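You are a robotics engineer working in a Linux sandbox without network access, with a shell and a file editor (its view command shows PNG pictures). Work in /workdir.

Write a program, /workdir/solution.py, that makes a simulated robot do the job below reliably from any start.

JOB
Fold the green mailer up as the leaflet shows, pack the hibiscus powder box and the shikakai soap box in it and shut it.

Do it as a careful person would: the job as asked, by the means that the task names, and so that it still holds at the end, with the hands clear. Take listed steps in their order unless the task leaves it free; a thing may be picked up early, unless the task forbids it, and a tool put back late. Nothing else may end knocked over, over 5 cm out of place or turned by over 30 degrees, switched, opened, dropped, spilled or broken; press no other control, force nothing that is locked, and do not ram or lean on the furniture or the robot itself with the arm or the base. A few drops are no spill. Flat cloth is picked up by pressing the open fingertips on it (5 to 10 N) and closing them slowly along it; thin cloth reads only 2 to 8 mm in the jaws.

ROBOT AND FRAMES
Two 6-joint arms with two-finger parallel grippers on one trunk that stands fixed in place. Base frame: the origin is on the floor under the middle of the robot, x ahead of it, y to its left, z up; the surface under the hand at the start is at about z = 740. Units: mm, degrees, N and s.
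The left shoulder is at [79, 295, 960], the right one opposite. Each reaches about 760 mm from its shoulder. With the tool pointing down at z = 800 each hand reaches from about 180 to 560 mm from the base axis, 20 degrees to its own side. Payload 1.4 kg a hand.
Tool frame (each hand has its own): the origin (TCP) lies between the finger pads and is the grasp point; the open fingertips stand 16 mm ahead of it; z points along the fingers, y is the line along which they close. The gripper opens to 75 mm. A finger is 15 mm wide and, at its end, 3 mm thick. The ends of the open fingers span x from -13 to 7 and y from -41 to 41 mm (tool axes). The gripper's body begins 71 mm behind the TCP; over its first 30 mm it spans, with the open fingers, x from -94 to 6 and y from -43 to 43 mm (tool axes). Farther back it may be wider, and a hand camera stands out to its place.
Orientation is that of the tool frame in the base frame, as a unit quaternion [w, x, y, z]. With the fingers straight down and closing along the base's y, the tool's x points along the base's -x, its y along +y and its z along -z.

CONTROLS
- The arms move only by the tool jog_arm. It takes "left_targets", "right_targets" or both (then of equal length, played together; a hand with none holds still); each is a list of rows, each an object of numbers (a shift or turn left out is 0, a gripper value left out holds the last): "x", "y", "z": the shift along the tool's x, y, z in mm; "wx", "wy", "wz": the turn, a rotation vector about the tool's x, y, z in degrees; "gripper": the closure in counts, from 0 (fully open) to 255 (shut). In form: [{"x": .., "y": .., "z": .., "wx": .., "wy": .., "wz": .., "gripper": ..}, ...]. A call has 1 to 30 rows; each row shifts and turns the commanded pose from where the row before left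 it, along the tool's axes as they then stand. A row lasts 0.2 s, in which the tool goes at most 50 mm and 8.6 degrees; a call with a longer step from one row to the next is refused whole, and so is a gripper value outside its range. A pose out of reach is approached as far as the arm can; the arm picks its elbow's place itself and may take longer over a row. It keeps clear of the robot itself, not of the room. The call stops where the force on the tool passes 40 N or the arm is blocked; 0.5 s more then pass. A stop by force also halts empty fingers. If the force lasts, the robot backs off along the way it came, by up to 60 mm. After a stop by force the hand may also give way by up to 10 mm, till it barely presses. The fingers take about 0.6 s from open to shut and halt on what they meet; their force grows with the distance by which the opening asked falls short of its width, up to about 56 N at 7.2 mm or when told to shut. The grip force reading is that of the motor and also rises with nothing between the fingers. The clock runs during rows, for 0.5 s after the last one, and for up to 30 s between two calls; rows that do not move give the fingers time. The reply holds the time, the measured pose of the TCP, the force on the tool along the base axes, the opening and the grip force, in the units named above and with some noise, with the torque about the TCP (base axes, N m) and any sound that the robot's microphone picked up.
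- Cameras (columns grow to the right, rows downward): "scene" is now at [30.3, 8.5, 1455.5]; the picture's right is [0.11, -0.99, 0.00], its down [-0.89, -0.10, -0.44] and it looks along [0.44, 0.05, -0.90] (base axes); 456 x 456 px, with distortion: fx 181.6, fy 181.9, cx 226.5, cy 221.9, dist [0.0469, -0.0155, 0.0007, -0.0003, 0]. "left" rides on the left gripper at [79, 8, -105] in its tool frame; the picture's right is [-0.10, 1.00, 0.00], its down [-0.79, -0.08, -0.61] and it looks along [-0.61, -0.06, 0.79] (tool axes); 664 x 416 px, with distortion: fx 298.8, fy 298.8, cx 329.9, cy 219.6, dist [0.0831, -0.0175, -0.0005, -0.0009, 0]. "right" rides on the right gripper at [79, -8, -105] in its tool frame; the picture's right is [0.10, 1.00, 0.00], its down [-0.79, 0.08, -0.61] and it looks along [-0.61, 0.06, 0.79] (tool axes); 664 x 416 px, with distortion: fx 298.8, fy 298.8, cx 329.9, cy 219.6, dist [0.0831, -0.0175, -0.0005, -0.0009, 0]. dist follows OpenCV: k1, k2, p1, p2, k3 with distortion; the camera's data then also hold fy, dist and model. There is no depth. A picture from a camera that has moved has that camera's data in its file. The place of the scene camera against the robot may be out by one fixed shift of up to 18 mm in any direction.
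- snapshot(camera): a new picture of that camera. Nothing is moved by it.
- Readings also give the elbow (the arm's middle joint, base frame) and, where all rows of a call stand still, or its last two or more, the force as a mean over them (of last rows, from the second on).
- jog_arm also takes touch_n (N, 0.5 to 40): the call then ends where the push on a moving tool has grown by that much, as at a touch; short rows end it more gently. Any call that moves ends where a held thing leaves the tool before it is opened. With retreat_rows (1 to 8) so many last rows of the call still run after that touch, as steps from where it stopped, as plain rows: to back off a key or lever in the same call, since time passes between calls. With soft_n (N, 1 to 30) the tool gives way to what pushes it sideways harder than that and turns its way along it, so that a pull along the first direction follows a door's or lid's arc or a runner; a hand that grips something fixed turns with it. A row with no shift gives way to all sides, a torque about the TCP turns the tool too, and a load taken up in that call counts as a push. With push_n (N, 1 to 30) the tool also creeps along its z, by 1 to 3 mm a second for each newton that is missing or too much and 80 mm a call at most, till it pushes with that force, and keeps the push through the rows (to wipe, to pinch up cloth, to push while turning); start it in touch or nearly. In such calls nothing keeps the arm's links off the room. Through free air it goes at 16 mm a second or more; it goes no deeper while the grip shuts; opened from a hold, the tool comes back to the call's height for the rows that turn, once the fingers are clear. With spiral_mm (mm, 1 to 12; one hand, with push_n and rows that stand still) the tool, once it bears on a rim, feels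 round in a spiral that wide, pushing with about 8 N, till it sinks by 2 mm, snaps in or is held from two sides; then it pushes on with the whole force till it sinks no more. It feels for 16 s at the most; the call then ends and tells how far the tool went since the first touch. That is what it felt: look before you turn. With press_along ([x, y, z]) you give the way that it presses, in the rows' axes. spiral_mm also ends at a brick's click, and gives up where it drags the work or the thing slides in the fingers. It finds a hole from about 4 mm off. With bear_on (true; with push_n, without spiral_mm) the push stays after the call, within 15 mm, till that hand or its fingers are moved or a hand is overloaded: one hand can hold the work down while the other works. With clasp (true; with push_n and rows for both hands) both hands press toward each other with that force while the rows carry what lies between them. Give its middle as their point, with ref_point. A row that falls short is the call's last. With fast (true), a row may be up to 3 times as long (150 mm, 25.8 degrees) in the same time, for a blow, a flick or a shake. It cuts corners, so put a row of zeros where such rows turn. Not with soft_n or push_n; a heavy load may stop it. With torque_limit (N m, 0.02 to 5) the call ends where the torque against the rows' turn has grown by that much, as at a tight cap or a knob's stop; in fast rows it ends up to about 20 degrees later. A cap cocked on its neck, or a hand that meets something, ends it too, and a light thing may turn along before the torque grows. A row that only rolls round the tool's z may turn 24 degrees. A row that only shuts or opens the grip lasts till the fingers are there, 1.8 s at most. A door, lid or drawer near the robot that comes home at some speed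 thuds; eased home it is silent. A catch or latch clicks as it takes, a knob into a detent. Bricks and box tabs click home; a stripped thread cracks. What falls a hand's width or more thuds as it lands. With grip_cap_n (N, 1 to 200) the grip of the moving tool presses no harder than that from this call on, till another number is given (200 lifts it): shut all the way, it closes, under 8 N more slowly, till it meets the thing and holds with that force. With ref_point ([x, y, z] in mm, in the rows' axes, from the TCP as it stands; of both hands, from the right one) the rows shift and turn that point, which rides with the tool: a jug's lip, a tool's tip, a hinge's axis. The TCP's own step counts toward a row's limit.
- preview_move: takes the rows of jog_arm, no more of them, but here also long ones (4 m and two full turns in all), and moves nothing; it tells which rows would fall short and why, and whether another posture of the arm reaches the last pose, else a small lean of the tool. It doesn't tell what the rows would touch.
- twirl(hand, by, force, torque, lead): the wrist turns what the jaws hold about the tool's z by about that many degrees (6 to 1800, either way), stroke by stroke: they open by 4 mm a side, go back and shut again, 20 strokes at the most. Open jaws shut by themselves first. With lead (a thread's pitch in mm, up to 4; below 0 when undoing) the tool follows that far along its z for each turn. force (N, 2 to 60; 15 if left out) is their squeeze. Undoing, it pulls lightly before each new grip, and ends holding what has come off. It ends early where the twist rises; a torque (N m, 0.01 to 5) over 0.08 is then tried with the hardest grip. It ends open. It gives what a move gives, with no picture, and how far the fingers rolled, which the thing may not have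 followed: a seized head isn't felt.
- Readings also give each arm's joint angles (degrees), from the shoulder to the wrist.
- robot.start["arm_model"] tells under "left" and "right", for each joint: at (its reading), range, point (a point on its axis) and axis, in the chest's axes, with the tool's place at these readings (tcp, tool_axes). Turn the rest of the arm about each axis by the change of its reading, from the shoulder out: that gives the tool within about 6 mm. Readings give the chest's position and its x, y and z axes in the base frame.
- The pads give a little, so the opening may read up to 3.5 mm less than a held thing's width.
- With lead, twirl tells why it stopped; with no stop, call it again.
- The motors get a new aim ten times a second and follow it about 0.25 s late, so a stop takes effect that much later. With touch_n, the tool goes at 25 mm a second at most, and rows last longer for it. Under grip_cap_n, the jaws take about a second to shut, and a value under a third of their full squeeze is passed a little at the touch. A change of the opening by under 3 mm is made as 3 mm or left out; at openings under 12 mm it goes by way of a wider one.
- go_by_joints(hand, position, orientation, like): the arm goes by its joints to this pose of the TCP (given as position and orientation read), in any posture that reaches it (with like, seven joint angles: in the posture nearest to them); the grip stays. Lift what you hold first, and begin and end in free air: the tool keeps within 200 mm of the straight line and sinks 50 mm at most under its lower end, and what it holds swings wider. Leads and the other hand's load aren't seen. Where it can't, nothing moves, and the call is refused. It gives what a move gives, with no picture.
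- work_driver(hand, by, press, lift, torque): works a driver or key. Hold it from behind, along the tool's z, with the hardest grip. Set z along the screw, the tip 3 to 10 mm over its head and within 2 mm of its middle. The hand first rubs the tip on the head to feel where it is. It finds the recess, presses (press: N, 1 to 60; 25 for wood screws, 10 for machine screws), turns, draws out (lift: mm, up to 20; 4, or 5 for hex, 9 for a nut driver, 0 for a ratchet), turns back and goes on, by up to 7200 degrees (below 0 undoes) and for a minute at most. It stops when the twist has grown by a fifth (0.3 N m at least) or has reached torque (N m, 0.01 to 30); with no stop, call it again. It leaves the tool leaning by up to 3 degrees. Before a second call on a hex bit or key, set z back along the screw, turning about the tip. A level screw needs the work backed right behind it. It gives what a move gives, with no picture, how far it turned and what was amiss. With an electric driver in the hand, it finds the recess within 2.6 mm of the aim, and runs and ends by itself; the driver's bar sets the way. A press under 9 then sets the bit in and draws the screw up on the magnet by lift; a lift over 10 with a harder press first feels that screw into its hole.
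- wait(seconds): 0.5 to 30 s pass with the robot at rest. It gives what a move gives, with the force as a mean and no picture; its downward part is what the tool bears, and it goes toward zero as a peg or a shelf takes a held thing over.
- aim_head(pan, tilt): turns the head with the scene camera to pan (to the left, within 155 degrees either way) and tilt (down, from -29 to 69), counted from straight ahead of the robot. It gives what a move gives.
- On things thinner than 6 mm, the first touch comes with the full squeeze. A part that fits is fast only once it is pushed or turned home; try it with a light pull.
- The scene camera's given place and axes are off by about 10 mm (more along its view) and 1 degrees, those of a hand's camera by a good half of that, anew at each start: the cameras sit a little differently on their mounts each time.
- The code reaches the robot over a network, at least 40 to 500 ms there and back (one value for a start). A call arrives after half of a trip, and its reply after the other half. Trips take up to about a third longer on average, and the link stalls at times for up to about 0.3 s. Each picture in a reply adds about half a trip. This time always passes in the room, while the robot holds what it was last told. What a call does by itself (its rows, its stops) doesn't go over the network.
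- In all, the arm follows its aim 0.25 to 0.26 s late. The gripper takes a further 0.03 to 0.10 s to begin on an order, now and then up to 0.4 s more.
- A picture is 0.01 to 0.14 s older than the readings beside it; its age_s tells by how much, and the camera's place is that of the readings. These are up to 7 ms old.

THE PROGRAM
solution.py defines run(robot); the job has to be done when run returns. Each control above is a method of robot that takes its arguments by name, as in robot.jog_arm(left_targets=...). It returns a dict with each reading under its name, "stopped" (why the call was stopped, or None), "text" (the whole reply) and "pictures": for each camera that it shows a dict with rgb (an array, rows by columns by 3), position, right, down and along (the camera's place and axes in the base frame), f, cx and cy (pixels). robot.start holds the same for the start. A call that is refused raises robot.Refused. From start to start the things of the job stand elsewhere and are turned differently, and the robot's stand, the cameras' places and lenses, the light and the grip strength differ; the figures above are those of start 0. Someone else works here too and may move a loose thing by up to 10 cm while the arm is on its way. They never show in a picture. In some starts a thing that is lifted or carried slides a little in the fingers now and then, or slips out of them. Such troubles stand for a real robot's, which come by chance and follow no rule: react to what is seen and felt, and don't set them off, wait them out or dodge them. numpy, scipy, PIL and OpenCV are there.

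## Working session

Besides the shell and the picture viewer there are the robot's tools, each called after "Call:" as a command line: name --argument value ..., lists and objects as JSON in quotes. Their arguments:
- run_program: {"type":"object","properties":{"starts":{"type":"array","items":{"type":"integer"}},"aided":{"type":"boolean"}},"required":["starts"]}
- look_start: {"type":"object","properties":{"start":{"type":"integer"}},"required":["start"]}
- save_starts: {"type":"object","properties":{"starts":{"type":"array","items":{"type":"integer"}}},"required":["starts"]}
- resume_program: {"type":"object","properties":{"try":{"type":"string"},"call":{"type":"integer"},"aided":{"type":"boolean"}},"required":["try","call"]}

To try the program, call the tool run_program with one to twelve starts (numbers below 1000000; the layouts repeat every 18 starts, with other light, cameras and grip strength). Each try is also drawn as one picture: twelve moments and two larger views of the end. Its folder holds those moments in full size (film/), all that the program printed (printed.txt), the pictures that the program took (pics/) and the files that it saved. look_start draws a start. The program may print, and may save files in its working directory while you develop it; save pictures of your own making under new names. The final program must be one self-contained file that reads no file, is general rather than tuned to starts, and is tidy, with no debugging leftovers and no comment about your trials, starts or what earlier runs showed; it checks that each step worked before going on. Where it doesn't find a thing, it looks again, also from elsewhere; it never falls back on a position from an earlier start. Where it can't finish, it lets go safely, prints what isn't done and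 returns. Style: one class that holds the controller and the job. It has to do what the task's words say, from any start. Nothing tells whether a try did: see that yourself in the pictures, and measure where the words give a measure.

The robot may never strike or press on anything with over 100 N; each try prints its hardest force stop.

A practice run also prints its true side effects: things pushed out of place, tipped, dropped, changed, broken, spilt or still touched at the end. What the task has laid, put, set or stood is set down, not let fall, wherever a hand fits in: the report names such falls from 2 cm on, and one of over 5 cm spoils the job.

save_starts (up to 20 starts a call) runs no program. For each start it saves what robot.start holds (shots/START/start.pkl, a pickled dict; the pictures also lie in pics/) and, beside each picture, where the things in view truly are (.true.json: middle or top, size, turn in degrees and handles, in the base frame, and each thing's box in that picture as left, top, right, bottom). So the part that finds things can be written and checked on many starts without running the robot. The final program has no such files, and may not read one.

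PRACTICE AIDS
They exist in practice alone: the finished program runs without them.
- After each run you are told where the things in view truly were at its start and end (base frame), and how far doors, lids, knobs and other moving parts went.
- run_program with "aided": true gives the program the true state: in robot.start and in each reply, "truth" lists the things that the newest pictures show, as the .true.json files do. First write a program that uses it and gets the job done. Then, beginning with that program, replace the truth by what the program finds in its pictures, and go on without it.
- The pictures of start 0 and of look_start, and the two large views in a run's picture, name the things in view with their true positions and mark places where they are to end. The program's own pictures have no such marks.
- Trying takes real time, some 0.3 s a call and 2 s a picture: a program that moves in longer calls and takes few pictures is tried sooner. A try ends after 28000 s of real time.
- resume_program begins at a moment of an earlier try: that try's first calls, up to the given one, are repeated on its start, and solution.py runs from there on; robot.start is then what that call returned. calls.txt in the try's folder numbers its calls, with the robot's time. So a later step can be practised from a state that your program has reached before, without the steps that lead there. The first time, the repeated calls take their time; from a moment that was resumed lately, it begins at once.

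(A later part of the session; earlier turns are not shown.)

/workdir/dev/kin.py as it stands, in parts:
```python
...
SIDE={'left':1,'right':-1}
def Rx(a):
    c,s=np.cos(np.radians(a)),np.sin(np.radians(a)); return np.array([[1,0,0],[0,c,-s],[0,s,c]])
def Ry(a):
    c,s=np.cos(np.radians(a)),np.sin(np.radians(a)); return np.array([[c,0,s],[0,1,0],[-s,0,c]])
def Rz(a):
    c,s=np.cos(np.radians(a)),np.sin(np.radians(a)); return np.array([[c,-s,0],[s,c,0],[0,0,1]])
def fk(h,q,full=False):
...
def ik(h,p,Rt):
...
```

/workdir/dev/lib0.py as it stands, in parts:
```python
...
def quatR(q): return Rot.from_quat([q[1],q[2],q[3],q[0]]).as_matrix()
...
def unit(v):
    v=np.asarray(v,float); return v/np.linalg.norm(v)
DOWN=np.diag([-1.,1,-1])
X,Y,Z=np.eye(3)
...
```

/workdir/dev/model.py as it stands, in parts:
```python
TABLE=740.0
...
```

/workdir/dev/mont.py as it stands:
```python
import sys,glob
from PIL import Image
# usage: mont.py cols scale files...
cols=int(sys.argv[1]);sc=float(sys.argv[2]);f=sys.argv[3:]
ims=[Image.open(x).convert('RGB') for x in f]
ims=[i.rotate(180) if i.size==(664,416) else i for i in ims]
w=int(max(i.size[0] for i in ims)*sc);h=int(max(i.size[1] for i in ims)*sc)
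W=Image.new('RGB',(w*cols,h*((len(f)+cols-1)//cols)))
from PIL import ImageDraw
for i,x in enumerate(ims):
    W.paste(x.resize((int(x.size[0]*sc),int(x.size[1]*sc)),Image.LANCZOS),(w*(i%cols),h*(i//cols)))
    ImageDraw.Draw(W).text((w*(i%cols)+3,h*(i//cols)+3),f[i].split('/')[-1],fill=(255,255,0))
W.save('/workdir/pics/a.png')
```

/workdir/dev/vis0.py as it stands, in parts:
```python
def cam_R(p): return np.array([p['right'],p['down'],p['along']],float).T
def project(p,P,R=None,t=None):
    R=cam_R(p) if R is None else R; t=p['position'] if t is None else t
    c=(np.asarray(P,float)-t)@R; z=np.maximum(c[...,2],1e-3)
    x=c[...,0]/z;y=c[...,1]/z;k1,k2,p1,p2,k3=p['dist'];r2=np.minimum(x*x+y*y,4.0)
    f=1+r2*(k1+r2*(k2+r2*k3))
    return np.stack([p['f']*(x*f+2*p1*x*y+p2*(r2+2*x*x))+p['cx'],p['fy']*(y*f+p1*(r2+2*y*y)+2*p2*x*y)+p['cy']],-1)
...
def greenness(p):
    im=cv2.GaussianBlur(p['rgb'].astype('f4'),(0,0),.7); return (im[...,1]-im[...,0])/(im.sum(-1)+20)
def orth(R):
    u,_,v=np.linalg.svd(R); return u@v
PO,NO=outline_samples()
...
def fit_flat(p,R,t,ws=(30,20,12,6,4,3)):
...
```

```bash
cd /workdir; cat > dev/calib.py <<'E'
MOUNT_T={h:np.array([79.2,7.85*s,-104.7]) for h,s in SIDE.items()}
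MOUNT_R={h:orth(np.array([[-.0976*s,-.7865,-.6099],[.9952,-.0771*s,-.0598*s],[0,-.6128,.7902]])) for h,s in SIDE.items()}
def gravity_moments(h,q):
    p,R,pts,ax=fk(h,q,True)
    loads=[((pts[1]+pts[2])/2,1.2,1),((pts[2]+pts[3])/2,1.0,2),((pts[3]+pts[4])/2,.4,3),(pts[4],.4,4),(p+R@[-36,0,-90],.7,5)]
    piv=pts+[pts[4]]
    return np.array([sum(m*9.81e-3*np.cross(c-piv[j],-Z)@ax[j] for c,m,k in loads if k>=j) for j in range(6)])
E
cat > /tmp/t.py <<'E'
for f in ('lib0','kin','model','vis0','cam','calib'): exec(open(f'/workdir/dev/{f}.py').read())
np.set_printoptions(precision=2)
for run in ('005_start13','005_start9'):
  L=pickle.load(open(f'/workdir/runs/{run}/log.pkl','rb'))
  T={t['name']:t for t in pickle.load(open(f'/workdir/shots/{run.split("start")[1]}/start.pkl','rb')).get('truth',L[-1]['truth'])};m=T['green mailer'];c=np.array(m['centre']);c[2]=740;M=Rz(m['yaw'])
  D=[]
  for l in L[:-1]:
    p=l['pic'];h=l['cam'];R,t,(P,n,U,e)=fit_flat(p,orth(M.T@cam_R(p)),M.T@(p['position']-c))
    Rt=orth(cam_R(p))@MOUNT_R[h].T;pt=p['position']-Rt@MOUNT_T[h];q=ik(h,pt,Rt)[0]
    if len(D)<3: print(q-np.delete(l['read'][h+'_joint angles'],2),pt-l['read'][h+'_position'])
    if np.median(abs(e))<.5 and len(P)>100: D.append((h,q,gravity_moments(h,q),p,P,n,U,R,t))
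  pickle.dump((D,c,m['yaw']),open(f'/tmp/D_{run}.pkl','wb'))
  print(len(D))
  for mode in (0,1):
    def cam(x,d):
        h,q,g=d[:3];y=x[3:21] if h=='left' else x[21:39]
        pt,Rt=fk(h,q+y[:6]+mode*y[12:18]*g);Mm=Rz(m['yaw']+x[2]);cc=c+[x[0],x[1],0]
        return Mm.T@Rt@Rot.from_rotvec(np.radians(y[9:12])).as_matrix()@MOUNT_R[h],Mm.T@(pt+Rt@(MOUNT_T[h]+y[6:9])-cc)
    sig=np.r_[.5,.5,.3,np.tile([2]*6+[4]*3+[.5]*3+[1]*6,2)]
    def res(x): return np.concatenate([((project(d[3],d[4][::4],*cam(x,d))-d[6][::4])*d[5][::4]).sum(1)*.4 for d in D]+[x/sig])
    r=least_squares(res,np.zeros(39),loss='soft_l1');x=r.x
    print(run,mode,'rms px',np.std(r.fun[:-39])/.4,x[:3]);print(x[3:].reshape(2,-1))
    E=[]
    for d in D:
        R,t=cam(x,d);tip=MOUNT_R[d[0]].T@(np.array([0,0,16])-MOUNT_T[d[0]])
        E.append(np.r_[d[8]+d[7]@tip-t-R@tip,np.degrees(Rot.from_matrix(d[7]@R.T).as_rotvec())])
    print('tip err',np.std(E,0),np.abs(E).max(0))
E
python3 /tmp/t.py
```

```text
[-0.07 -0.04  0.18 -0.08  0.07 -0.07] [-0.03  0.41 -0.6 ]
[-0.07  0.08  0.16 -0.18  0.   -0.07] [-0.16  0.82 -0.88]
[-0.1   0.1   0.13 -0.09 -0.01 -0.14] [ 0.05  0.5  -1.17]
32
005_start13 0 rms px 1.0031965080124694 [ 0.2  -5.14 -1.6 ]
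[[ 1.84 -0.27  0.32 -2.44  1.63 -3.98  2.63 -4.09 -2.73 -0.13 -0.14  0.23 -0.    0.   -0.    0.   -0.    0.  ]
 [-0.45  0.05  0.51 -0.01  1.71  2.88 -7.43  2.29  1.13 -0.07  0.33  0.05  0.    0.    0.    0.    0.    0.  ]]
tip err [1.32 0.75 0.63 0.15 0.18 0.17] [3.08 2.2  1.7  0.31 0.43 0.42]
005_start13 1 rms px 0.9100581791807968 [ 1.2  -1.8  -1.17]
[[ 1.45 -0.8   1.29 -2.63  1.65 -3.92  2.76 -4.31 -3.34 -0.13 -0.17  0.24  0.    0.04 -0.12  0.07 -0.22  0.78]
 [-0.1   0.46 -0.41  0.35  1.73  2.79 -7.34  1.78  3.28 -0.15  0.32  0.06  0.   -0.03  0.04  0.31  0.18  1.97]]
tip err [1.33 0.88 0.64 0.14 0.17 0.17] [3.2  3.04 2.05 0.36 0.38 0.41]
[ 0.25  0.02  0.06 -0.15  0.02  0.05] [-1.44 -1.08 -0.66]
[-0.12  0.07  0.13 -0.18 -0.   -0.07] [ 0.29  0.6  -0.59]
[-0.07  0.02  0.06 -0.11 -0.02 -0.04] [ 0.38  0.19 -0.53]
32
005_start9 0 rms px 1.34236593172262 [-16.71  -0.64  -0.82]
[[ 0.16  0.15  0.88  1.42 -1.07 -1.86  1.56  0.25 -3.28 -0.23  0.12  0.08 -0.   -0.    0.   -0.   -0.   -0.  ]
 [-1.28  0.21  0.7   3.31 -0.62  1.45  6.65  2.57  3.74  0.11 -0.22 -0.01  0.    0.    0.    0.    0.    0.  ]]
tip err [1.29 1.11 0.94 0.16 0.21 0.22] [3.92 2.47 3.5  0.54 0.91 0.58]
005_start9 1 rms px 1.1664289046150096 [-16.04   0.44  -0.53]
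[[ 0.09 -1.    1.1   1.49 -1.   -1.7   1.49  0.56 -0.15 -0.23  0.15  0.07  0.    0.04  0.05  0.26  1.51  0.8 ]
 [-0.95  0.33 -0.01  3.4  -0.57  1.48  6.82  2.04  5.08  0.15 -0.23  0.   -0.   -0.01  0.07  0.4  -0.06  0.93]]
tip err [1.07 0.9  0.99 0.17 0.25 0.23] [3.01 2.16 3.69 0.57 0.95 0.57]
```

```bash
cd /workdir; cat > /tmp/t.py <<'E'
for f in ('lib0','kin','model','vis0','cam','calib'): exec(open(f'/workdir/dev/{f}.py').read())
np.set_printoptions(precision=2)
def fk2(h,q,e):
    s=SIDE[h]; R=Rx(e[3])@Ry(e[4])@Rz(-s*q[0]); b=np.array([60,300.*s,960])+e[:3]; sh=b+R@[20+e[5],e[6],0]
    R2=R@Rx(e[10])@Ry(q[1]); el=sh+R2@[0,0,264+e[7]]
    R3=R2@Ry(q[2]-90); wr=el+R3@[245+e[8],0,60]
    R4=R3@Ry(q[3]-90); W=wr+R4@[0,0,-74-e[9]]
    R5=R4@Rz(e[11])@Rx(s*(q[4]-90)); R6=R5@Ry(e[12])@Rz(s*q[5])
    return W+R6@[-44,0,-166.3],R6@DOWN
for run in ('005_start13','005_start9'):
  D0,c,yaw=pickle.load(open(f'/tmp/D_{run}.pkl','rb'))
  for h in SIDE:
   D=[d for d in D0 if d[0]==h]
   prev=[D[0][1]]+[d[1] for d in D];S=[np.tanh((d[1]-p)/3) for d,p in zip(D,prev)]
   for name,use in (('base',[0,0,0]),('+sag',[1,0,0]),('+links',[1,1,0]),('+lash',[1,0,1]),('all',[1,1,1])):
    def cam(x,d,sg):
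        q,g=d[1:3];e=x[18:31]*np.r_[1,1,1,1,1,[use[1]]*8]
        pt,Rt=fk2(h,q+x[:6]+use[0]*x[12:18]*g+use[2]*x[31:37]*sg,e);Mm=Rz(yaw)
        return Mm.T@Rt@Rot.from_rotvec(np.radians(x[9:12])).as_matrix()@MOUNT_R[h],Mm.T@(pt+Rt@(MOUNT_T[h]+x[6:9])-c)
    sig=np.r_[[2]*6+[4]*3+[.5]*3+[1]*6,[10]*3,1,1,[3]*5,[.5]*3,[.3]*6]
    def res(x): return np.concatenate([((project(d[3],d[4][::6],*cam(x,d,sg))-d[6][::6])*d[5][::6]).sum(1)*.5 for d,sg in zip(D,S)]+[x/sig])
    r=least_squares(res,np.zeros(37),loss='linear');x=r.x
    E=[]
    for d,sg in zip(D,S):
        R,t=cam(x,d,sg);tip=MOUNT_R[d[0]].T@(np.array([0,0,16])-MOUNT_T[d[0]])
        E.append(np.r_[d[8]+d[7]@tip-t-R@tip,np.degrees(Rot.from_matrix(d[7]@R.T).as_rotvec())])
    print(run,h,name,'px %.2f'%(np.std(r.fun[:-37])/.5),'tip',np.std(E,0))
    if name=='all': print('  off',x[:6],'mount',x[6:12],'\n  sag',x[12:18],'base',x[18:23],'\n  links',x[23:31],'lash',x[31:])
E
python3 /tmp/t.py
```

```text
005_start13 left base px 0.79 tip [0.78 0.6  0.48 0.11 0.14 0.12]
005_start13 left +sag px 0.76 tip [0.8  0.64 0.4  0.1  0.13 0.12]
005_start13 left +links px 0.72 tip [0.79 0.57 0.45 0.09 0.12 0.13]
005_start13 left +lash px 0.68 tip [0.67 0.55 0.41 0.09 0.13 0.13]
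005_start13 left all px 0.64 tip [0.64 0.43 0.45 0.1  0.11 0.13]
  off [-0.06 -0.33  0.53 -2.72  1.65 -3.86] mount [ 2.98 -3.82 -1.02 -0.1  -0.19  0.38] 
  sag [-0.    0.04  0.03 -0.1   0.1   0.48] base [-12.49  -3.44   3.56  -0.16  -0.04] 
  links [ 1.75 -1.66  0.69  3.02 -1.68  0.   -0.25 -0.04] lash [-0.09 -0.06 -0.02  0.01 -0.04 -0.03]
005_start13 right base px 0.99 tip [1.23 0.7  0.8  0.14 0.2  0.16]
005_start13 right +sag px 0.93 tip [1.21 0.84 0.72 0.1  0.18 0.16]
005_start13 right +links px 0.90 tip [1.17 0.8  0.81 0.13 0.17 0.14]
005_start13 right +lash px 0.80 tip [0.88 0.73 0.6  0.13 0.15 0.13]
005_start13 right all px 0.74 tip [0.88 0.63 0.69 0.11 0.15 0.13]
  off [ 0.68 -0.23 -0.18  0.51  1.88  2.61] mount [-6.84  1.72  3.08 -0.16  0.23  0.12] 
  sag [-0.    0.02  0.08  0.31  0.13  0.72] base [ 0.49 -3.83 -0.74  0.13 -0.06] 
  links [ 3.37  0.61  2.2   1.67  0.73  0.08  0.14 -0.01] lash [-0.17 -0.06 -0.05 -0.02 -0.09 -0.12]
005_start9 left base px 0.93 tip [0.71 0.65 0.63 0.13 0.15 0.18]
005_start9 left +sag px 0.85 tip [0.66 0.55 0.71 0.1  0.12 0.19]
005_start9 left +links px 0.81 tip [0.64 0.51 0.67 0.1  0.13 0.18]
005_start9 left +lash px 0.74 tip [0.51 0.42 0.76 0.11 0.15 0.15]
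005_start9 left all px 0.71 tip [0.49 0.35 0.7  0.11 0.15 0.14]
  off [-0.4  -0.55  0.11  2.78 -1.4  -1.55] mount [ 1.02  0.55 -2.75 -0.11  0.16  0.08] 
  sag [-0.    0.06 -0.05  0.11  0.88  0.38] base [11.39 -0.31 -7.41 -0.01 -0.44] 
  links [-0.66 -0.9   0.47  0.03 -0.09  0.32  0.09 -0.17] lash [-0.09 -0.02  0.06 -0.02 -0.01 -0.11]
005_start9 right base px 1.00 tip [1.05 1.23 0.86 0.16 0.17 0.22]
005_start9 right +sag px 0.93 tip [1.02 1.2  0.79 0.13 0.17 0.19]
005_start9 right +links px 0.86 tip [1.05 1.08 0.9  0.13 0.13 0.2 ]
005_start9 right +lash px 0.86 tip [0.87 0.99 0.57 0.14 0.14 0.18]
005_start9 right all px 0.79 tip [0.97 0.91 0.77 0.13 0.13 0.19]
  off [-0.17 -0.5   0.64  4.42 -0.54  1.8 ] mount [ 6.54  1.96  4.15 -0.   -0.19  0.03] 
  sag [-0.    0.09 -0.06  0.63  0.97  0.51] base [15.   -3.72 -6.82 -0.14 -1.11] 
  links [ 4.96  0.08  2.59  1.13  1.19  0.09 -0.14  0.15] lash [-0.16 -0.    0.02 -0.01 -0.02 -0.05]
```

```bash
cd /workdir; cat >> dev/calib.py <<'E'
APEX=np.array([5.5,38.6,16.])
def find_tips(p,h):
    """Pixels of the two open fingertips in a hand camera's picture."""
    g=greenness(p); lum=cv2.GaussianBlur(p['rgb'].astype('f4').mean(-1),(0,0),.7); out={}
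    for sg in (1,-1):
        tip,body=project(p,np.array([APEX*[1,sg,1],[-8,43*sg,-30]]),MOUNT_R[h],MOUNT_T[h]); u,v=body.astype(int)
        g0=np.median(g[v-6:v+7,u-6:u+7]); l0=np.median(lum[v-6:v+7,u-6:u+7])
        x0,y0=int(tip[0])-70,int(tip[1])-45
        big=lambda a: cv2.resize(a[y0:y0+150,x0:x0+140],None,fx=4,fy=4,interpolation=cv2.INTER_LINEAR)
        G=big(g)-g0; m=((G<.075)&(G>-.055)&(big(lum)<2.2*l0+25)).astype('u1')
        m=cv2.morphologyEx(m,cv2.MORPH_OPEN,cv2.getStructuringElement(cv2.MORPH_ELLIPSE,(15,15)))
        n,lab=cv2.connectedComponents(m); k=lab[min((v-y0)*4,599),np.clip((u-x0)*4,0,559)]
        if k==0: continue
        ys,xs=np.nonzero(lab==k); d=unit(tip-body); s=xs*d[0]+ys*d[1]; top=s>s.max()-8
        c=np.array([xs[top].mean(),ys[top].mean()]); c+=d*(s.max()-c@d)
        width=(s>s.max()-60).sum()/16
        if 110<width<260: out[sg]=(c-1.5)/4+[x0,y0]
    return out
class Calib:
    """Per arm: joint offsets 0:6, sag 6:9, base shift 9:12, base tilt 12:14, camera shift 14:17, camera turn 17:20."""
    SIG=np.r_[.5,.6,.6,2.5,2,2.5, .06,.08,.3, 9,6,5, .3,.5, 4,4,4, .3,.3,.3]
    MEAN=np.r_[0,0,0,0,0,0, .03,.03,.25, 0,0,0, 0,0, 0,0,0, 0,0,0]
    def __init__(s):
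        s.x={h:s.MEAN.copy() for h in SIDE}; s.views=[]; s.tips={h:[] for h in SIDE}; s.pic={}
    def true(s,h,q,x=None,g=None):
        x=s.x[h] if x is None else x; g=gravity_moments(h,q) if g is None else g
        p,R=fk(h,q+x[:6]+np.r_[0,x[6:9]*g[1:4],0,0]); b=np.array([60,300.*SIDE[h],960]); T=Rx(x[12])@Ry(x[13])
        return b+x[9:12]+T@(p-b),T@R
    def joints(s,h,p,R):
        x=s.x[h]; b=np.array([60,300.*SIDE[h],960]); T=Rx(x[12])@Ry(x[13])
        q=ik(h,b+T.T@(p-b-x[9:12]),T.T@R)[0]-x[:6]
        return q-np.r_[0,x[6:9]*gravity_moments(h,q)[1:4],0,0]
    def mount(s,h,x=None):
        x=s.x[h] if x is None else x
        return Rot.from_rotvec(np.radians(x[17:20])).as_matrix()@MOUNT_R[h],MOUNT_T[h]+x[14:17]
    def camera(s,h,q,x=None,g=None):
        p,R=s.true(h,q,x,g); C,t=s.mount(h,x); return R@C,p+R@t
    def pic_joints(s,h,p):
        R=orth(cam_R(p))@MOUNT_R[h].T; return ik(h,p['position']-R@MOUNT_T[h],R)[0]
    def add_flat(s,h,p,blank):
        q=s.pic_joints(h,p); R,t=s.camera(h,q); M=Rz(blank[2]); c=np.array([*blank[:2],TABLE]); s.pic[h]=p
        R,t,(P,n,U,e)=fit_flat(p,M.T@R,M.T@(t-c))
        ok=abs(e)<1.2
        if ok.sum()<60 or ok.mean()<.7: return False
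        k=max(1,ok.sum()//50); s.views.append((h,q,gravity_moments(h,q),P[ok][::k],n[ok][::k],U[ok][::k])); return True
    def solve(s,blank,sig=(8,8,2)):
        hs=list(SIDE); blank=np.array(blank,float)
        def res(v):
            b=blank+v[:3]; M=Rz(b[2]); c=np.array([*b[:2],TABLE]); X={h:v[3+20*i:23+20*i] for i,h in enumerate(hs)}; out=[v[:3]/sig]
            for h,q,g,P,n,U in s.views: out.append(((project(s.pic[h],c+P@M.T,*s.camera(h,q,X[h],g))-U)*n).sum(1)*.5)
            for h in hs:
                out.append((X[h]-s.MEAN)/s.SIG)
                for P,U in s.tips[h]: out.append((project(s.pic[h],P,*s.mount(h,X[h]))-U)*2)
            return np.concatenate(out)
        r=least_squares(res,np.r_[0,0,0,s.x['left'],s.x['right']],loss='soft_l1',f_scale=2,x_scale=np.r_[sig,s.SIG,s.SIG],max_nfev=12)
        s.x={h:r.x[3+20*i:23+20*i] for i,h in enumerate(hs)}; s.rms=np.std(r.fun)
        return blank+r.x[:3]
E
cat > /tmp/t.py <<'E'
for f in ('lib0','kin','model','vis0','cam','calib'): exec(open(f'/workdir/dev/{f}.py').read())
np.set_printoptions(precision=2)
import time
ims=[]
for run,bl in (('005_start13',(409,-35,-80)),('005_start9',(365,-117,-73))):
  L=pickle.load(open(f'/workdir/runs/{run}/log.pkl','rb'))
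  C=Calib()
  for l in L[:-1]: C.add_flat(l['cam'],l['pic'],bl)
  t0=time.time();b=C.solve(bl,(1,1,.5));print(b,C.rms,time.time()-t0);x0=dict(C.x)
  for l in L[:-1]:
    h=l['cam']
    if l['read'][h+'_opening']>70:
        T=find_tips(l['pic'],h);print(h,{k:v for k,v in T.items()},[project(l['pic'],APEX*[1,k,1],*C.mount(h))-v for k,v in T.items()])
        for k,v in T.items():
            C.tips[h].append((APEX*[1,k,1],v));u=v.astype(int)
            im=cv2.resize(l['pic']['rgb'][u[1]-15:u[1]+25,u[0]-20:u[0]+20],None,fx=4,fy=4,interpolation=cv2.INTER_CUBIC);cv2.circle(im,tuple(((v-u+[20,15])*4+1.5).astype(int)),2,(255,0,0));ims.append(im)
  b=C.solve(bl,(1,1,.5));print(b,C.rms)
  for h in SIDE: print(x0[h]);print(C.x[h])
ims+=[ims[0]*0]*(-len(ims)%8)
Image.fromarray(np.vstack([np.hstack(ims[i:i+8]) for i in range(0,len(ims),8)])).save('/workdir/pics/a.png')
E
python3 /tmp/t.py
```

```text
[409.05 -34.91 -80.38] 0.37890305502609956 1.501929521560669
left {1: array([420.45, 179.79]), -1: array([256.99, 196.69])} [array([-0.2 ,  1.64]), array([ 1.43, -1.29])]
left {1: array([421.03, 180.16])} [array([-0.79,  1.28])]
left {1: array([421.37, 181.63]), -1: array([256.27, 196.05])} [array([-1.12, -0.19]), array([ 2.15, -0.65])]
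right {1: array([414.43, 184.21]), -1: array([239.25, 168.58])} [array([-1.93, -1.72]), array([ 1.6 , -0.79])]
right {1: array([414.59, 183.91]), -1: array([241.92, 167.69])} [array([-2.09, -1.42]), array([-1.07,  0.09])]
right {-1: array([240.67, 168.79])} [array([ 0.18, -1.01])]
[409.07 -34.91 -80.38] 0.4177197841835051
[ 0.41 -0.24  0.85 -2.89  1.72 -4.3   0.01 -0.07  0.2  -8.84 -3.83  4.06  0.03  0.13  2.52 -4.29 -1.33 -0.08 -0.09  0.1 ]
[ 0.41 -0.2   0.74 -2.88  1.74 -3.96  0.01 -0.07  0.28 -9.83 -3.09  3.98 -0.    0.1   1.85 -3.62 -0.54 -0.1  -0.    0.45]
[ 0.44 -0.4   0.06  0.38  1.81  2.56  0.    0.04  0.23  3.62  0.46 -1.84  0.    0.22 -7.72  1.74  1.43 -0.13  0.39  0.02]
[ 0.44 -0.28 -0.09  0.3   1.8   2.82 -0.01  0.05  0.31  2.74 -0.11 -0.51 -0.04  0.29 -7.93  0.97  2.61 -0.15  0.41 -0.26]
[ 364.72 -116.9   -73.05] 0.43798656256519247 1.6409175395965576
left {1: array([410.47, 179.04]), -1: array([245.  , 196.34])} [array([-1.71, -1.98]), array([ 4.17, -5.46])]
left {1: array([410.32, 180.3 ]), -1: array([244.56, 193.46])} [array([-1.56, -3.24]), array([ 4.6 , -2.58])]
left {1: array([410.08, 180.89]), -1: array([244.34, 196.64])} [array([-1.32, -3.83]), array([ 4.82, -5.77])]
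right {-1: array([240.29, 194.04])} [array([ 3.25, -3.45])]
right {-1: array([240.01, 194.18])} [array([ 3.53, -3.59])]
right {1: array([406.86, 207.06]), -1: array([254.53, 196.89])} [array([-1.46, -3.03]), array([-10.99,  -6.3 ])]
[ 364.74 -116.92  -73.04] 0.7841589119426183
[-0.36 -0.38  0.53  2.29 -1.18 -1.61  0.04 -0.05  0.03 11.46 -1.26 -7.   -0.03 -0.46  0.65  0.13 -4.51 -0.19  0.2   0.02]
[-0.33 -0.34  0.46  1.89 -1.13 -1.23  0.03 -0.01  0.3   9.97  0.07 -2.32  0.1  -0.29  0.26  1.3  -0.54 -0.17  0.23  0.37]
[-0.32 -0.14  0.16  4.65 -0.7   1.82  0.02 -0.07  0.31 17.55 -2.28 -9.79 -0.25 -0.85  5.45  2.14  1.34  0.07 -0.04 -0.  ]
[-0.31  0.03 -0.16  4.71 -0.69  1.44  0.01 -0.06  0.41 16.16 -3.09 -8.13 -0.23 -0.79  5.87  2.79  3.77  0.07 -0.06  0.33]
```

View /workdir/pics/a.png

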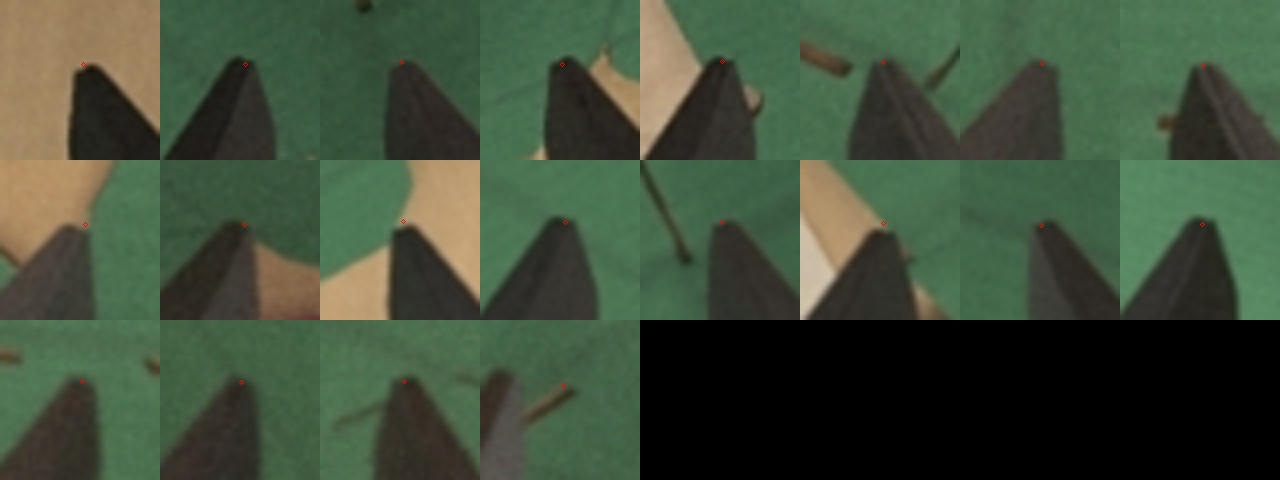

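```bash
cd /workdir; cat > dev/ctl.py <<'E'
TIP=np.array([0,0,16.])
NAMES={'front wall':'front','back wall':'back','lid':'lid','tuck flap':'tuck'}
for _a,_b in (('right','R'),('left','L')):
    NAMES.update({_a+' outer wall':'outer'+_b,_a+' wall top':'top'+_b,_a+' inner wall':'inner'+_b,_a+' back ear':'bear'+_b,_a+' front ear':'fear'+_b,_a+' lid wing':'wing'+_b})
def tool(z,y=None,x=None):
    z=unit(z)
    if y is not None: y=unit(y-z*(np.asarray(y)@z)); x=np.cross(y,z)
    else: x=unit(x-z*(np.asarray(x)@z)); y=np.cross(z,x)
    return np.array([x,y,z]).T
def angle(A,B): return np.degrees(Rot.from_matrix(A.T@B).magnitude())
def slerp(A,B,f): return A@Rot.from_rotvec(f*Rot.from_matrix(A.T@B).as_rotvec()).as_matrix()
class Ctl:
    def __init__(s,robot,state=None):
        s.r=robot; s.last=robot.start; s.C=Calib(); s.log=[]; s.ang={}; s.calls=0
        s.cmd={h:s.read(h) for h in SIDE}; s.bias={h:np.zeros(3) for h in SIDE}; s.goal={}
        if state:
            S=pickle.load(open(f'/workdir/runs/{state[0]}/state_{state[1]}.pkl','rb'))
            s.C.x=S['x']; s.cmd=S['cmd']; s.bias=S['bias']; s.goal=S['goal']; s.blank=S['blank']; s.ang=S['ang']; s.calls=S['calls']
    def save(s,name):
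        pickle.dump(dict(x=s.C.x,cmd=s.cmd,bias=s.bias,goal=s.goal,blank=s.blank,ang=s.ang,calls=s.calls),open(f'state_{name}.pkl','wb')); print('SAVED',name,'call',s.calls)
    def read(s,h): return np.array(s.last[h+'_position'],float),quatR(s.last[h+'_orientation'])
    def q(s,h): return ik(h,*s.read(h))[0]
    def M(s): return Rz(s.blank[2]),np.array([*s.blank[:2],TABLE])
    def world(s,tip,R):
        M,c=s.M(); return c+M@(np.asarray(tip,float)-R@TIP),M@R
    def tip(s,h):
        M,c=s.M(); p,R=s.C.true(h,s.q(h)); return M.T@(p+R@TIP-c)
    def margin(s,h,tip,R): return ik(h,*s.world(tip,R))[1]
    def call(s,name,**kw):
        s.last=getattr(s.r,name)(**kw); s.calls+=1; s.truth(s.last); return s.last
    def truth(s,r):
        for t in r.get('truth') or []:
            n=NAMES.get(t['name'][13:])
            if n: s.ang[n]=t['now']
            if t['name']=='green mailer': s.true_blank=(*t['centre'],t['yaw'],t['tilt'])
    def play(s,paths,**kw):
        """paths: hand -> list of (p,R,grip) in reading space, one row each"""
        n=max(len(v) for v in paths.values())
        for k in range(0,n,30):
            args={}
            for h,v in paths.items():
                rows=[]
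                for i in range(k,min(k+30,n)):
                    p,R,g=v[min(i,len(v)-1)]; p0,R0=s.cmd[h]; d=R0.T@(p-p0); w=np.degrees(Rot.from_matrix(R0.T@R).as_rotvec())
                    row=dict(zip(('x','y','z','wx','wy','wz'),map(float,np.r_[d,w])))
                    if g is not None: row['gripper']=int(g)
                    rows.append(row); s.cmd[h]=(p,R)
                args[h+'_targets']=rows
            r=s.call('jog_arm',**args,**kw)
            extra=[l for l in r['text'].split('\n') if not any(l.startswith(a) for a in ('time','left_','right_','chest','head pan','left joints','right joints','stops so'))]
            if extra: print('   >>',' | '.join(extra))
            if r['stopped'] or 'out of reach' in r['text']:
                for h in paths: s.cmd[h]=s.read(h); s.bias[h]=np.zeros(3)
                return False
        return True
    def rows(s,h,way,step,turn,grip):
        out=[]; p0,R0=s.cmd[h]
        for w in way:
            p,R=fk(h,s.C.joints(h,*s.world(w[0],w[1]))); p=p+s.bias[h]
            m=s.margin(h,w[0],w[1])
            if m<2: print('!! margin',h,w[0],m)
            n=max(1,int(np.ceil(max(np.linalg.norm(p-p0)/step,angle(R0,R)/turn))))
            g=w[2] if len(w)>2 else grip
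            out+=[(p0+(p-p0)*i/n,slerp(R0,R,i/n),g) for i in range(1,n+1)]; p0,R0=p,R
        s.goal[h]=(np.array(way[-1][0],float),way[-1][1])
        return out
    def move(s,h,*way,step=30,turn=8,grip=None,**kw):
        return s.play({h:s.rows(h,way,step,turn,grip)},**kw)
    def both(s,L,R,step=30,turn=8,**kw):
        return s.play({'left':s.rows('left',L,step,turn,None),'right':s.rows('right',R,step,turn,None)},**kw)
    def swing(s,h,q1,grip=None):
        q0=ik(h,*s.cmd[h])[0]; s.bias[h]=np.zeros(3); n=1
        while True:
            P=[fk(h,q0+(q1-q0)*i/n) for i in range(n+1)]
            if all(np.linalg.norm(a[0]-b[0])<40 and angle(a[1],b[1])<8.3 for a,b in zip(P,P[1:])): break
            n+=1
        return [(*a,grip) for a in P[1:]]
    def fly(s,h,tip,R,grip=None):
        m=s.margin(h,tip,R)
        if m<2: print('!! margin',h,tip,m)
        s.goal[h]=(np.array(tip,float),R)
        return s.play({h:s.swing(h,s.C.joints(h,*s.world(tip,R)),grip)})
    def settle(s,h,tol=.8,n=3):
        M,c=s.M()
        for _ in range(n):
            e=s.goal[h][0]-s.tip(h)
            if np.linalg.norm(e)<tol: break
            s.bias[h]=s.bias[h]+M@e*.9; s.move(h,s.goal[h])
    def grip(s,h,g,**kw): s.play({h:[(*s.cmd[h],g)]*2},**kw)
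    def home(s,*hs,grip=None):
        s.play({h:s.swing(h,ik(h,[300,330*SIDE[h],1000],DOWN)[0],grip) for h in hs})
    def snap(s,cam,name=''):
        r=s.r.snapshot(camera=cam); s.calls+=1; s.truth(r); p=r['pictures'][cam]
        s.log.append(dict(name=name,cam=cam,pic=p,read={k:v for k,v in s.last.items() if k!='pictures'},truth=r.get('truth'),x=dict(s.C.x),blank=getattr(s,'blank',None),ang=dict(s.ang),true_blank=getattr(s,'true_blank',None)))
        pickle.dump(s.log,open('log.pkl','wb')); return p
    def say(s,tag,h,*names):
        M,c=s.M(); tb=getattr(s,'true_blank',None)
        mv=np.r_[(M.T@(np.array(tb[:3])-c))[:2],tb[2]-741,(tb[3]-s.blank[2]+180)%360-180,tb[4]] if tb else ''
        print(f"{tag:10s} t{s.last['time']:.0f} goal",s.goal[h][0],'tip',s.tip(h),'F',M.T@s.last[h+'_wrist_force'],'op',s.last[h+'_opening'],'|',' '.join(f'{n}={s.ang.get(n,np.nan):.0f}' for n in names),'| mv',np.round(mv).astype(int) if tb else '')
    def calibrate(s):
        m=[t for t in s.last['truth'] if t['name']=='green mailer'][0]; s.blank=np.array([*m['centre'][:2],m['yaw']]); M,c=s.M()
        s.home('left','right'); rng=np.random.default_rng(1)
        for h in SIDE:
            poses=[]; pic=s.r.start['pictures'][h]
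            while len(poses)<60:
                R=Rot.from_rotvec(np.radians([rng.uniform(-45,45),rng.uniform(-40,10),0])).as_matrix()@Rz(rng.uniform(-120,120))@DOWN
                p=c+[rng.uniform(-120,150),rng.uniform(-200,200),rng.uniform(50,110)]
                q,mg=ik(h,p,R); Rc=R@MOUNT_R[h]; tc=p+R@MOUNT_T[h]
                if mg<10 or tc[2]<860: continue
                P=c+PO@M.T; uv=project(pic,P,Rc,tc); vis=(uv[:,0]>0)&(uv[:,0]<664)&(uv[:,1]>0)&(uv[:,1]<300)&((P-tc)@Rc[:,2]>50)
                if vis.mean()>.6: poses.append(q)
            Q=np.array(poses); W=Q*[2,2,1,1,1,.6]; pick=[int(np.argmin(Q[:,5]))]
            while len(pick)<8: pick.append(int(np.argmax(np.min(np.linalg.norm(W[:,None]-W[pick],axis=2),1))))
            for k,q in enumerate(sorted(Q[pick],key=lambda q:q[5])):
                s.play({h:s.swing(h,q,0)+[(*fk(h,q),0)]}); p=s.snap(h,'cal'); s.C.add_flat(h,p,s.blank)
                g=greenness(p)
                for sg,u in find_tips(p,h).items():
                    i=u.astype(int)
                    if g[i[1]-12:i[1]-4,i[0]-12:i[0]+12].min()>.06: s.C.tips[h].append((APEX*[1,sg,1],u))
            s.home(h,grip=255)
        s.blank=s.C.solve(s.blank,(.5,.5,.3)); print('calib',s.C.rms,len(s.C.views),[len(v) for v in s.C.tips.values()],s.blank)
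E
cat > dev/build.sh <<'E'
cd /workdir; cat dev/lib0.py dev/kin.py dev/model.py dev/vis0.py dev/calib.py dev/ctl.py dev/$1.py > solution.py
E
cat > dev/e5.py <<'E'
def run(robot):
    s=Ctl(robot); s.calibrate(); s.save('cal')
    RL=tool([.35,0,-1],x=[0,-1,0]); 
    s.fly('left',[-20,0,30],RL); s.settle('left'); s.say('hover','left')
    for z in (8,4,2,0,-2,-4,-7,-10):
        s.move('left',([-20,0,z],RL)); s.say('down','left')
    RR=tool([-1,0,-1],x=[0,-1,0])
    s.fly('right',[235,0,30],RR); s.settle('right'); s.snap('right')
    for z in (8,4,2,0,-1,-2):
        s.move('right',([235,0,z],RR)); s.say('down','right')
    s.save('ready')
    N=('outerR','topR','innerR')
    for x in (230,227,225,223,221):
        s.move('right',([x,0,-1],RR)); s.say('in','right',*N)
    s.snap('right')
    for x,z in ((221,2),(221,5),(221,10),(219,20),(215,30),(205,45),(190,60),(170,70)):
        s.move('right',([x,0,z],RR),step=5); s.say('up','right',*N)
    s.snap('right');s.snap('scene')
    s.move('right',([230,0,70],RR)); s.say('off','right',*N)
E
sh dev/build.sh e5
```

```text
(no output)
```

Call:
run_program --starts '[13]' --aided true

```text
start 13: the program ran to its end; ended at 98 s after 74 calls; force stops 0; side effects: hair mailer is still touched; picture: runs/006_start13/film.png
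truly, at the start (base frame, mm): green mailer middle [409.0, -35.0, 741.0], turned -80.0 degrees; hibiscus powder box middle [502.0, 205.0, 749.0], turned 17.0 degrees; green mailer inside top [413.0, -35.0, 743.0], turned -80.0 degrees; shikakai soap box middle [372.0, 252.0, 749.0], turned -177.0 degrees; green mailer left inner wall middle [376.0, 156.0, 741.0], turned to 0.0 degrees (shut 90.0, open 0.0); green mailer left wall top middle [382.0, 122.0, 741.0], turned to 0.0 degrees (shut 90.0, open 0.0); green mailer left outer wall middle [388.0, 88.0, 741.0], turned to -0.0 degrees (shut 90.0, open 0.0); green mailer left front ear middle [304.0, 63.0, 741.0], turned to -0.0 degrees (shut 90.0, open 0.0); folded uniform shorts middle [378.0, -617.0, 763.0], turned -90.0 degrees; green mailer left back ear middle [475.0, 93.0, 741.0], turned to 0.0 degrees (shut 90.0, open 0.0); folded uniform shorts middle [366.0, -627.0, 747.0], turned -91.0 degrees; green mailer right inner wall middle [442.0, -227.0, 741.0], turned to 0.0 degrees (shut 90.0, open 0.0); green mailer left lid wing middle [563.0, 98.0, 741.0], turned to 0.0 degrees (shut 90.0, open 0.0); green mailer front wall middle [323.0, -50.0, 741.0], turned to 0.0 degrees (shut 90.0, open 0.0); green mailer right front ear middle [343.0, -163.0, 741.0], turned to -0.0 degrees (shut 90.0, open 0.0); green mailer right wall top middle [436.0, -193.0, 741.0], turned to 0.0 degrees (shut 90.0, open 0.0)
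truly, at the end (base frame, mm): green mailer middle [410.0, -37.0, 741.0], turned -80.0 degrees; hibiscus powder box middle [502.0, 205.0, 749.0], turned 17.0 degrees; green mailer inside top [414.0, -36.0, 743.0], turned -80.0 degrees; shikakai soap box middle [372.0, 252.0, 749.0], turned -177.0 degrees; green mailer right inner wall middle [443.0, -228.0, 742.0], turned to -0.0 degrees (shut 90.0, open 0.0); green mailer back wall middle [497.0, -22.0, 741.0], turned to 0.0 degrees (shut 90.0, open 0.0); green mailer front wall middle [324.0, -52.0, 742.0], turned to 0.0 degrees (shut 90.0, open 0.0); green mailer left outer wall middle [389.0, 86.0, 741.0], turned to 0.0 degrees (shut 90.0, open 0.0); green mailer right wall top middle [438.0, -194.0, 742.0], turned to -0.0 degrees (shut 90.0, open 0.0); green mailer left back ear middle [476.0, 91.0, 741.0], turned to 0.0 degrees (shut 90.0, open 0.0); green mailer left front ear middle [305.0, 61.0, 742.0], turned to 0.0 degrees (shut 90.0, open 0.0); green mailer left wall top middle [383.0, 121.0, 742.0], turned to -0.0 degrees (shut 90.0, open 0.0); green mailer right outer wall middle [432.0, -160.0, 742.0], turned to 0.0 degrees (shut 90.0, open 0.0); green mailer right back ear middle [515.0, -135.0, 742.0], turned to 0.0 degrees (shut 90.0, open 0.0); green mailer right front ear middle [344.0, -165.0, 742.0], turned to -0.0 degrees (shut 90.0, open 0.0); green mailer left inner wall middle [377.0, 154.0, 742.0], turned to -0.0 degrees (shut 90.0, open 0.0)
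truly, parts that move: green mailer left inner wall turns from 90 (shut) to 0 (open) degrees: 0 at the start, 0 to 0 on the way, -0 at the end; green mailer left wall top turns from 90 (shut) to 0 (open) degrees: 0 at the start, 0 to 0 on the way, -0 at the end; green mailer left outer wall turns from 90 (shut) to 0 (open) degrees: -0 at the start, -0 to -0 on the way, 0 at the end; green mailer left front ear turns from 90 (shut) to 0 (open) degrees: -0 at the start, -0 to -0 on the way, 0 at the end; green mailer left back ear turns from 90 (shut) to 0 (open) degrees: 0 at the start, 0 to 0 on the way, 0 at the end; green mailer right inner wall turns from 90 (shut) to 0 (open) degrees: 0 at the start, 0 to 0 on the way, -0 at the end; green mailer left lid wing turns from 90 (shut) to 0 (open) degrees: 0 at the start, 0 to 0 on the way, 0 at the end; green mailer front wall turns from 90 (shut) to 0 (open) degrees: 0 at the start, 0 to 0 on the way, 0 at the end
]
down       t76 goal [235.   0.   8.] tip [235.4   0.4   9. ] F [0.6 1.1 1.3] op 0.0 |  | mv [2 1 0 0 0]
down       t77 goal [235.   0.   4.] tip [234.9  -0.2   5.2] F [ 2.1  2.7 -0.4] op 0.0 |  | mv [2 1 0 0 0]
down       t78 goal [235.   0.   2.] tip [235.   -0.8   3.5] F [-0.8 -1.6  0.8] op 0.0 |  | mv [2 1 0 0 0]
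down       t79 goal [235.   0.   0.] tip [234.4   0.    1.3] F [ 1.5 -0.6  2. ] op 0.0 |  | mv [2 1 0 0 0]
down       t80 goal [235.   0.  -1.] tip [234.5   0.    1.2] F [-0.8 -2.8  1.7] op 0.0 |  | mv [2 1 0 0 0]
down       t81 goal [235.   0.  -2.] tip [234.5   0.    1.3] F [-0.7 -2.   2.7] op 0.0 |  | mv [2 1 0 0 0]
SAVED ready call 57
in         t82 goal [230.   0.  -1.] tip [233.2   0.9   1.3] F [3.6 1.3 1.5] op 0.0 | outerR=0 topR=-0 innerR=0 | mv [2 1 0 0 0]
in         t83 goal [227.   0.  -1.] tip [229.5   1.4   1.8] F [ 4.3  5.3 -0.4] op 0.0 | outerR=0 topR=-0 innerR=0 | mv [2 1 0 0 0]
in         t84 goal [225.   0.  -1.] tip [227.9   1.3   1.3] F [0.4 1.9 0.7] op 0.0 | outerR=0 topR=-0 innerR=0 | mv [2 1 0 0 0]
in         t85 goal [223.   0.  -1.] tip [227.9   1.4   1.4] F [4.5 4.2 2.1] op 0.0 | outerR=0 topR=-0 innerR=0 | mv [2 1 0 0 0]
in         t86 goal [221.   0.  -1.] tip [227.6   1.3   1.3] F [4.3 0.8 1.9] op 0.0 | outerR=0 topR=-0 innerR=0 | mv [2 1 0 0 0]
up         t87 goal [221.   0.   2.] tip [227.6   1.2   1.5] F [3.  2.3 0.6] op 0.0 | outerR=0 topR=-0 innerR=0 | mv [2 1 0 0 0]
up         t88 goal [221.   0.   5.] tip [227.2   0.3   1.6] F [ 3.3  3.1 -0.7] op 0.0 | outerR=0 topR=-0 innerR=0 | mv [2 1 0 0 0]
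up         t88 goal [221.   0.  10.] tip [226.2  -2.    3.6] F [ 1.9  1.  -1. ] op 0.0 | outerR=0 topR=-0 innerR=0 | mv [2 1 0 0 0]
up         t90 goal [219.   0.  20.] tip [218.8  -0.4  14.2] F [ 0.8  3.3 -1. ] op 0.0 | outerR=0 topR=-0 innerR=-0 | mv [2 1 0 0 0]
up         t91 goal [215.   0.  30.] tip [215.6  -0.2  23.8] F [ 1.3  0.8 -2. ] op 0.0 | outerR=0 topR=-0 innerR=-0 | mv [2 1 0 0 0]
up         t93 goal [205.   0.  45.] tip [206.4  -0.2  39.3] F [ 2.7  3.4 -1.9] op 0.0 | outerR=0 topR=-0 innerR=-0 | mv [2 1 0 0 0]
up         t94 goal [190.   0.  60.] tip [190.8  -0.4  55.3] F [ 1.   2.4 -0.6] op 0.0 | outerR=0 topR=-0 innerR=-0 | mv [2 1 0 0 0]
up         t96 goal [170.   0.  70.] tip [170.8  -1.6  65.8] F [ 1.7  2.7 -1.9] op 0.0 | outerR=0 topR=-0 innerR=-0 | mv [2 1 0 0 0]
off        t98 goal [230.   0.  70.] tip [229.3   0.9  70.5] F [-2.8 -4.6  0.1] op 0.0 | outerR=0 topR=-0 innerR=-0 | mv [2 1 0 0 0]
```

```bash
cd /workdir; head -14 runs/006_start13/printed.txt;  python3 dev/mont.py 2 1 $(ls runs/006_start13/pics/*_right.png | tail -3) $(ls runs/006_start13/pics/*_scene.png | tail -1)
```

```text
calib 4.906831902732613 16 [11, 12] [409.  -35.  -80.2]
SAVED cal call 35
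hover      t63 goal [-20.   0.  30.] tip [-20.   -0.2  29.9] F [ 0.4  1.3 -1.1] op 0.0 |  | mv [0 0 1 0 0]
down       t64 goal [-20.   0.   8.] tip [-20.5  -0.3   9.3] F [-0.5  1.1  1.8] op 0.0 |  | mv [0 0 1 0 0]
down       t65 goal [-20.   0.   4.] tip [-20.1   0.3   6.2] F [-1.  -0.2  0.3] op 0.0 |  | mv [0 0 1 0 0]
down       t66 goal [-20.   0.   2.] tip [-20.3  -0.8   4.5] F [-2.6 -1.1  0.5] op 0.0 |  | mv [0 0 1 0 0]
down       t66 goal [-20.   0.   0.] tip [-21.2   1.    2.9] F [-3.4 -4.7  2.2] op 0.0 |  | mv [0 0 0 0 0]
down       t67 goal [-20.   0.  -2.] tip [-20.2  -0.7   2.8] F [-2.9 -3.2  2.3] op 0.0 |  | mv [0 0 0 0 0]
down       t68 goal [-20.   0.  -4.] tip [-19.9  -0.2   3. ] F [-2.2 -0.9  2.2] op 0.0 |  | mv [1 0 0 0 0]
down       t69 goal [-20.   0.  -7.] tip [-20.7   1.4   2.4] F [-2.  -1.9  4.6] op 0.0 |  | mv [1 1 0 0 0]
down       t70 goal [-20.   0. -10.] tip [-19.    0.3   2.5] F [-2.  -1.7  4.7] op 0.0 |  | mv [1 1 0 0 0]
down       t76 goal [235.   0.   8.] tip [235.4   0.4   9. ] F [0.6 1.1 1.3] op 0.0 |  | mv [2 1 0 0 0]
down       t77 goal [235.   0.   4.] tip [234.9  -0.2   5.2] F [ 2.1  2.7 -0.4] op 0.0 |  | mv [2 1 0 0 0]
down       t78 goal [235.   0.   2.] tip [235.   -0.8   3.5] F [-0.8 -1.6  0.8] op 0.0 |  | mv [2 1 0 0 0]
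```

View /workdir/pics/a.png

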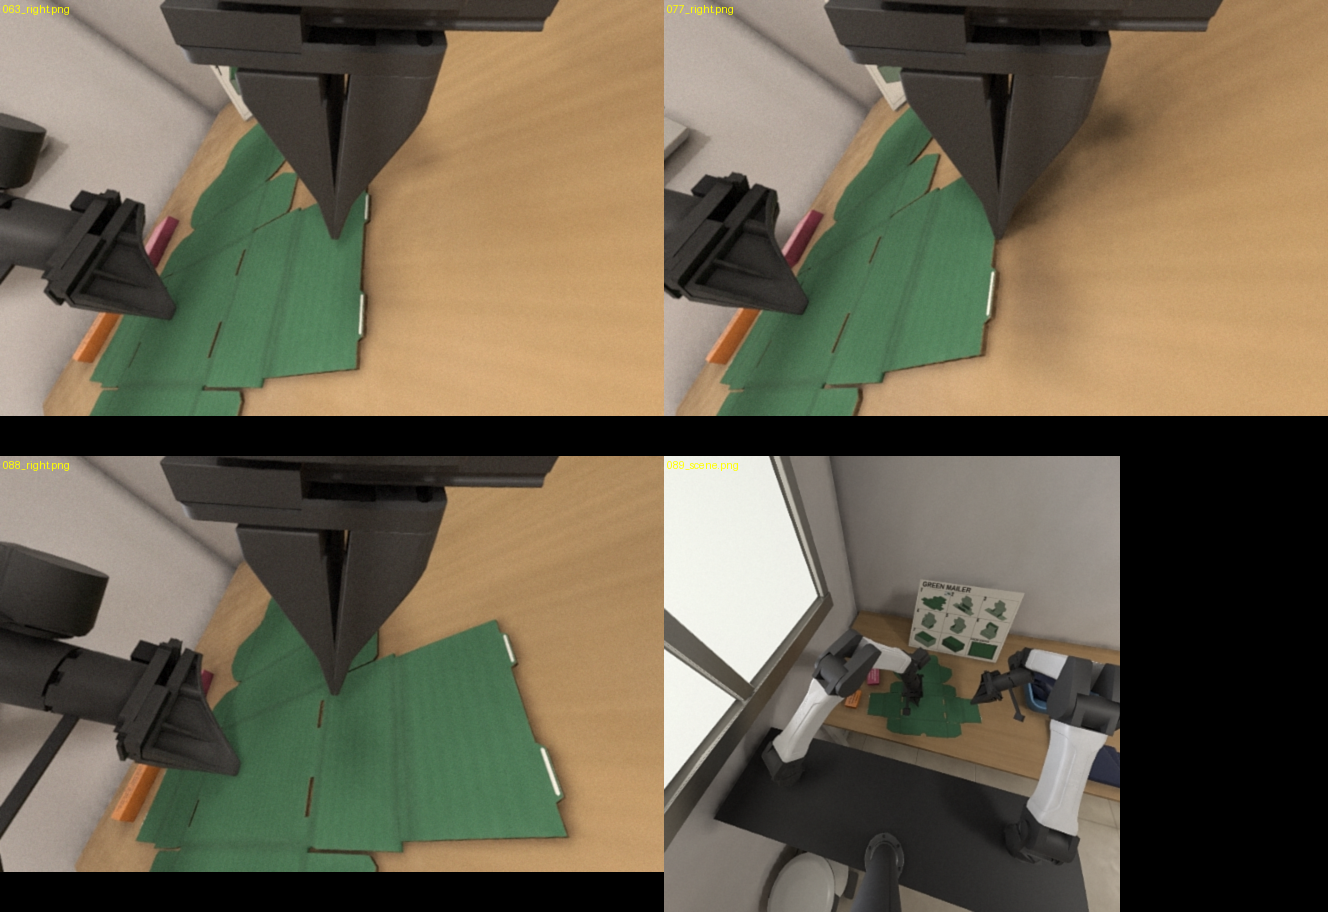

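```bash
cd /workdir; sed -n 55,58p runs/006_start13/calls.txt; cat > dev/e6.py <<'E'
def run(robot):
    s=Ctl(robot,('006_start13','ready'))
    N=('outerR','topR','innerR')
    RL=s.goal['left'][1]
    s.move('left',([-20,0,-22],RL)); s.say('press','left')
    s.move('right',([240,0,20],s.goal['right'][1]))
    for tilt,push in ((8,10),(25,10),(45,10),(60,10)):
        R=tool([-np.sin(np.radians(tilt)),0,-np.cos(np.radians(tilt))],x=[0,-1,0])
        sg=np.sign(R[0,1]); off=-R[:,1]*sg*37.5   # from the outer finger's pad edge to the tip centre
        P=lambda x,z:(np.array([x+2,1,z])+off,R)
        s.move('right',P(236,20),grip=0); s.settle('right')
        print('--- tilt',tilt,'off',off)
        s.move('right',P(234,-2),step=10); s.say('down','right',*N)
        s.move('right',P(225.3-push,-2),step=5); s.say('in','right',*N)
        for z in (6,12,20):
            s.move('right',P(225.3-push,z),step=3); s.say('up','right',*N)
        s.snap('right')
        s.move('right',P(240,20)); s.say('off','right',*N)
E
sh dev/build.sh e6
```

```text
55 79.1 s jog_arm
56 80.1 s jog_arm
57 81.0 s jog_arm
58 81.9 s jog_arm
```

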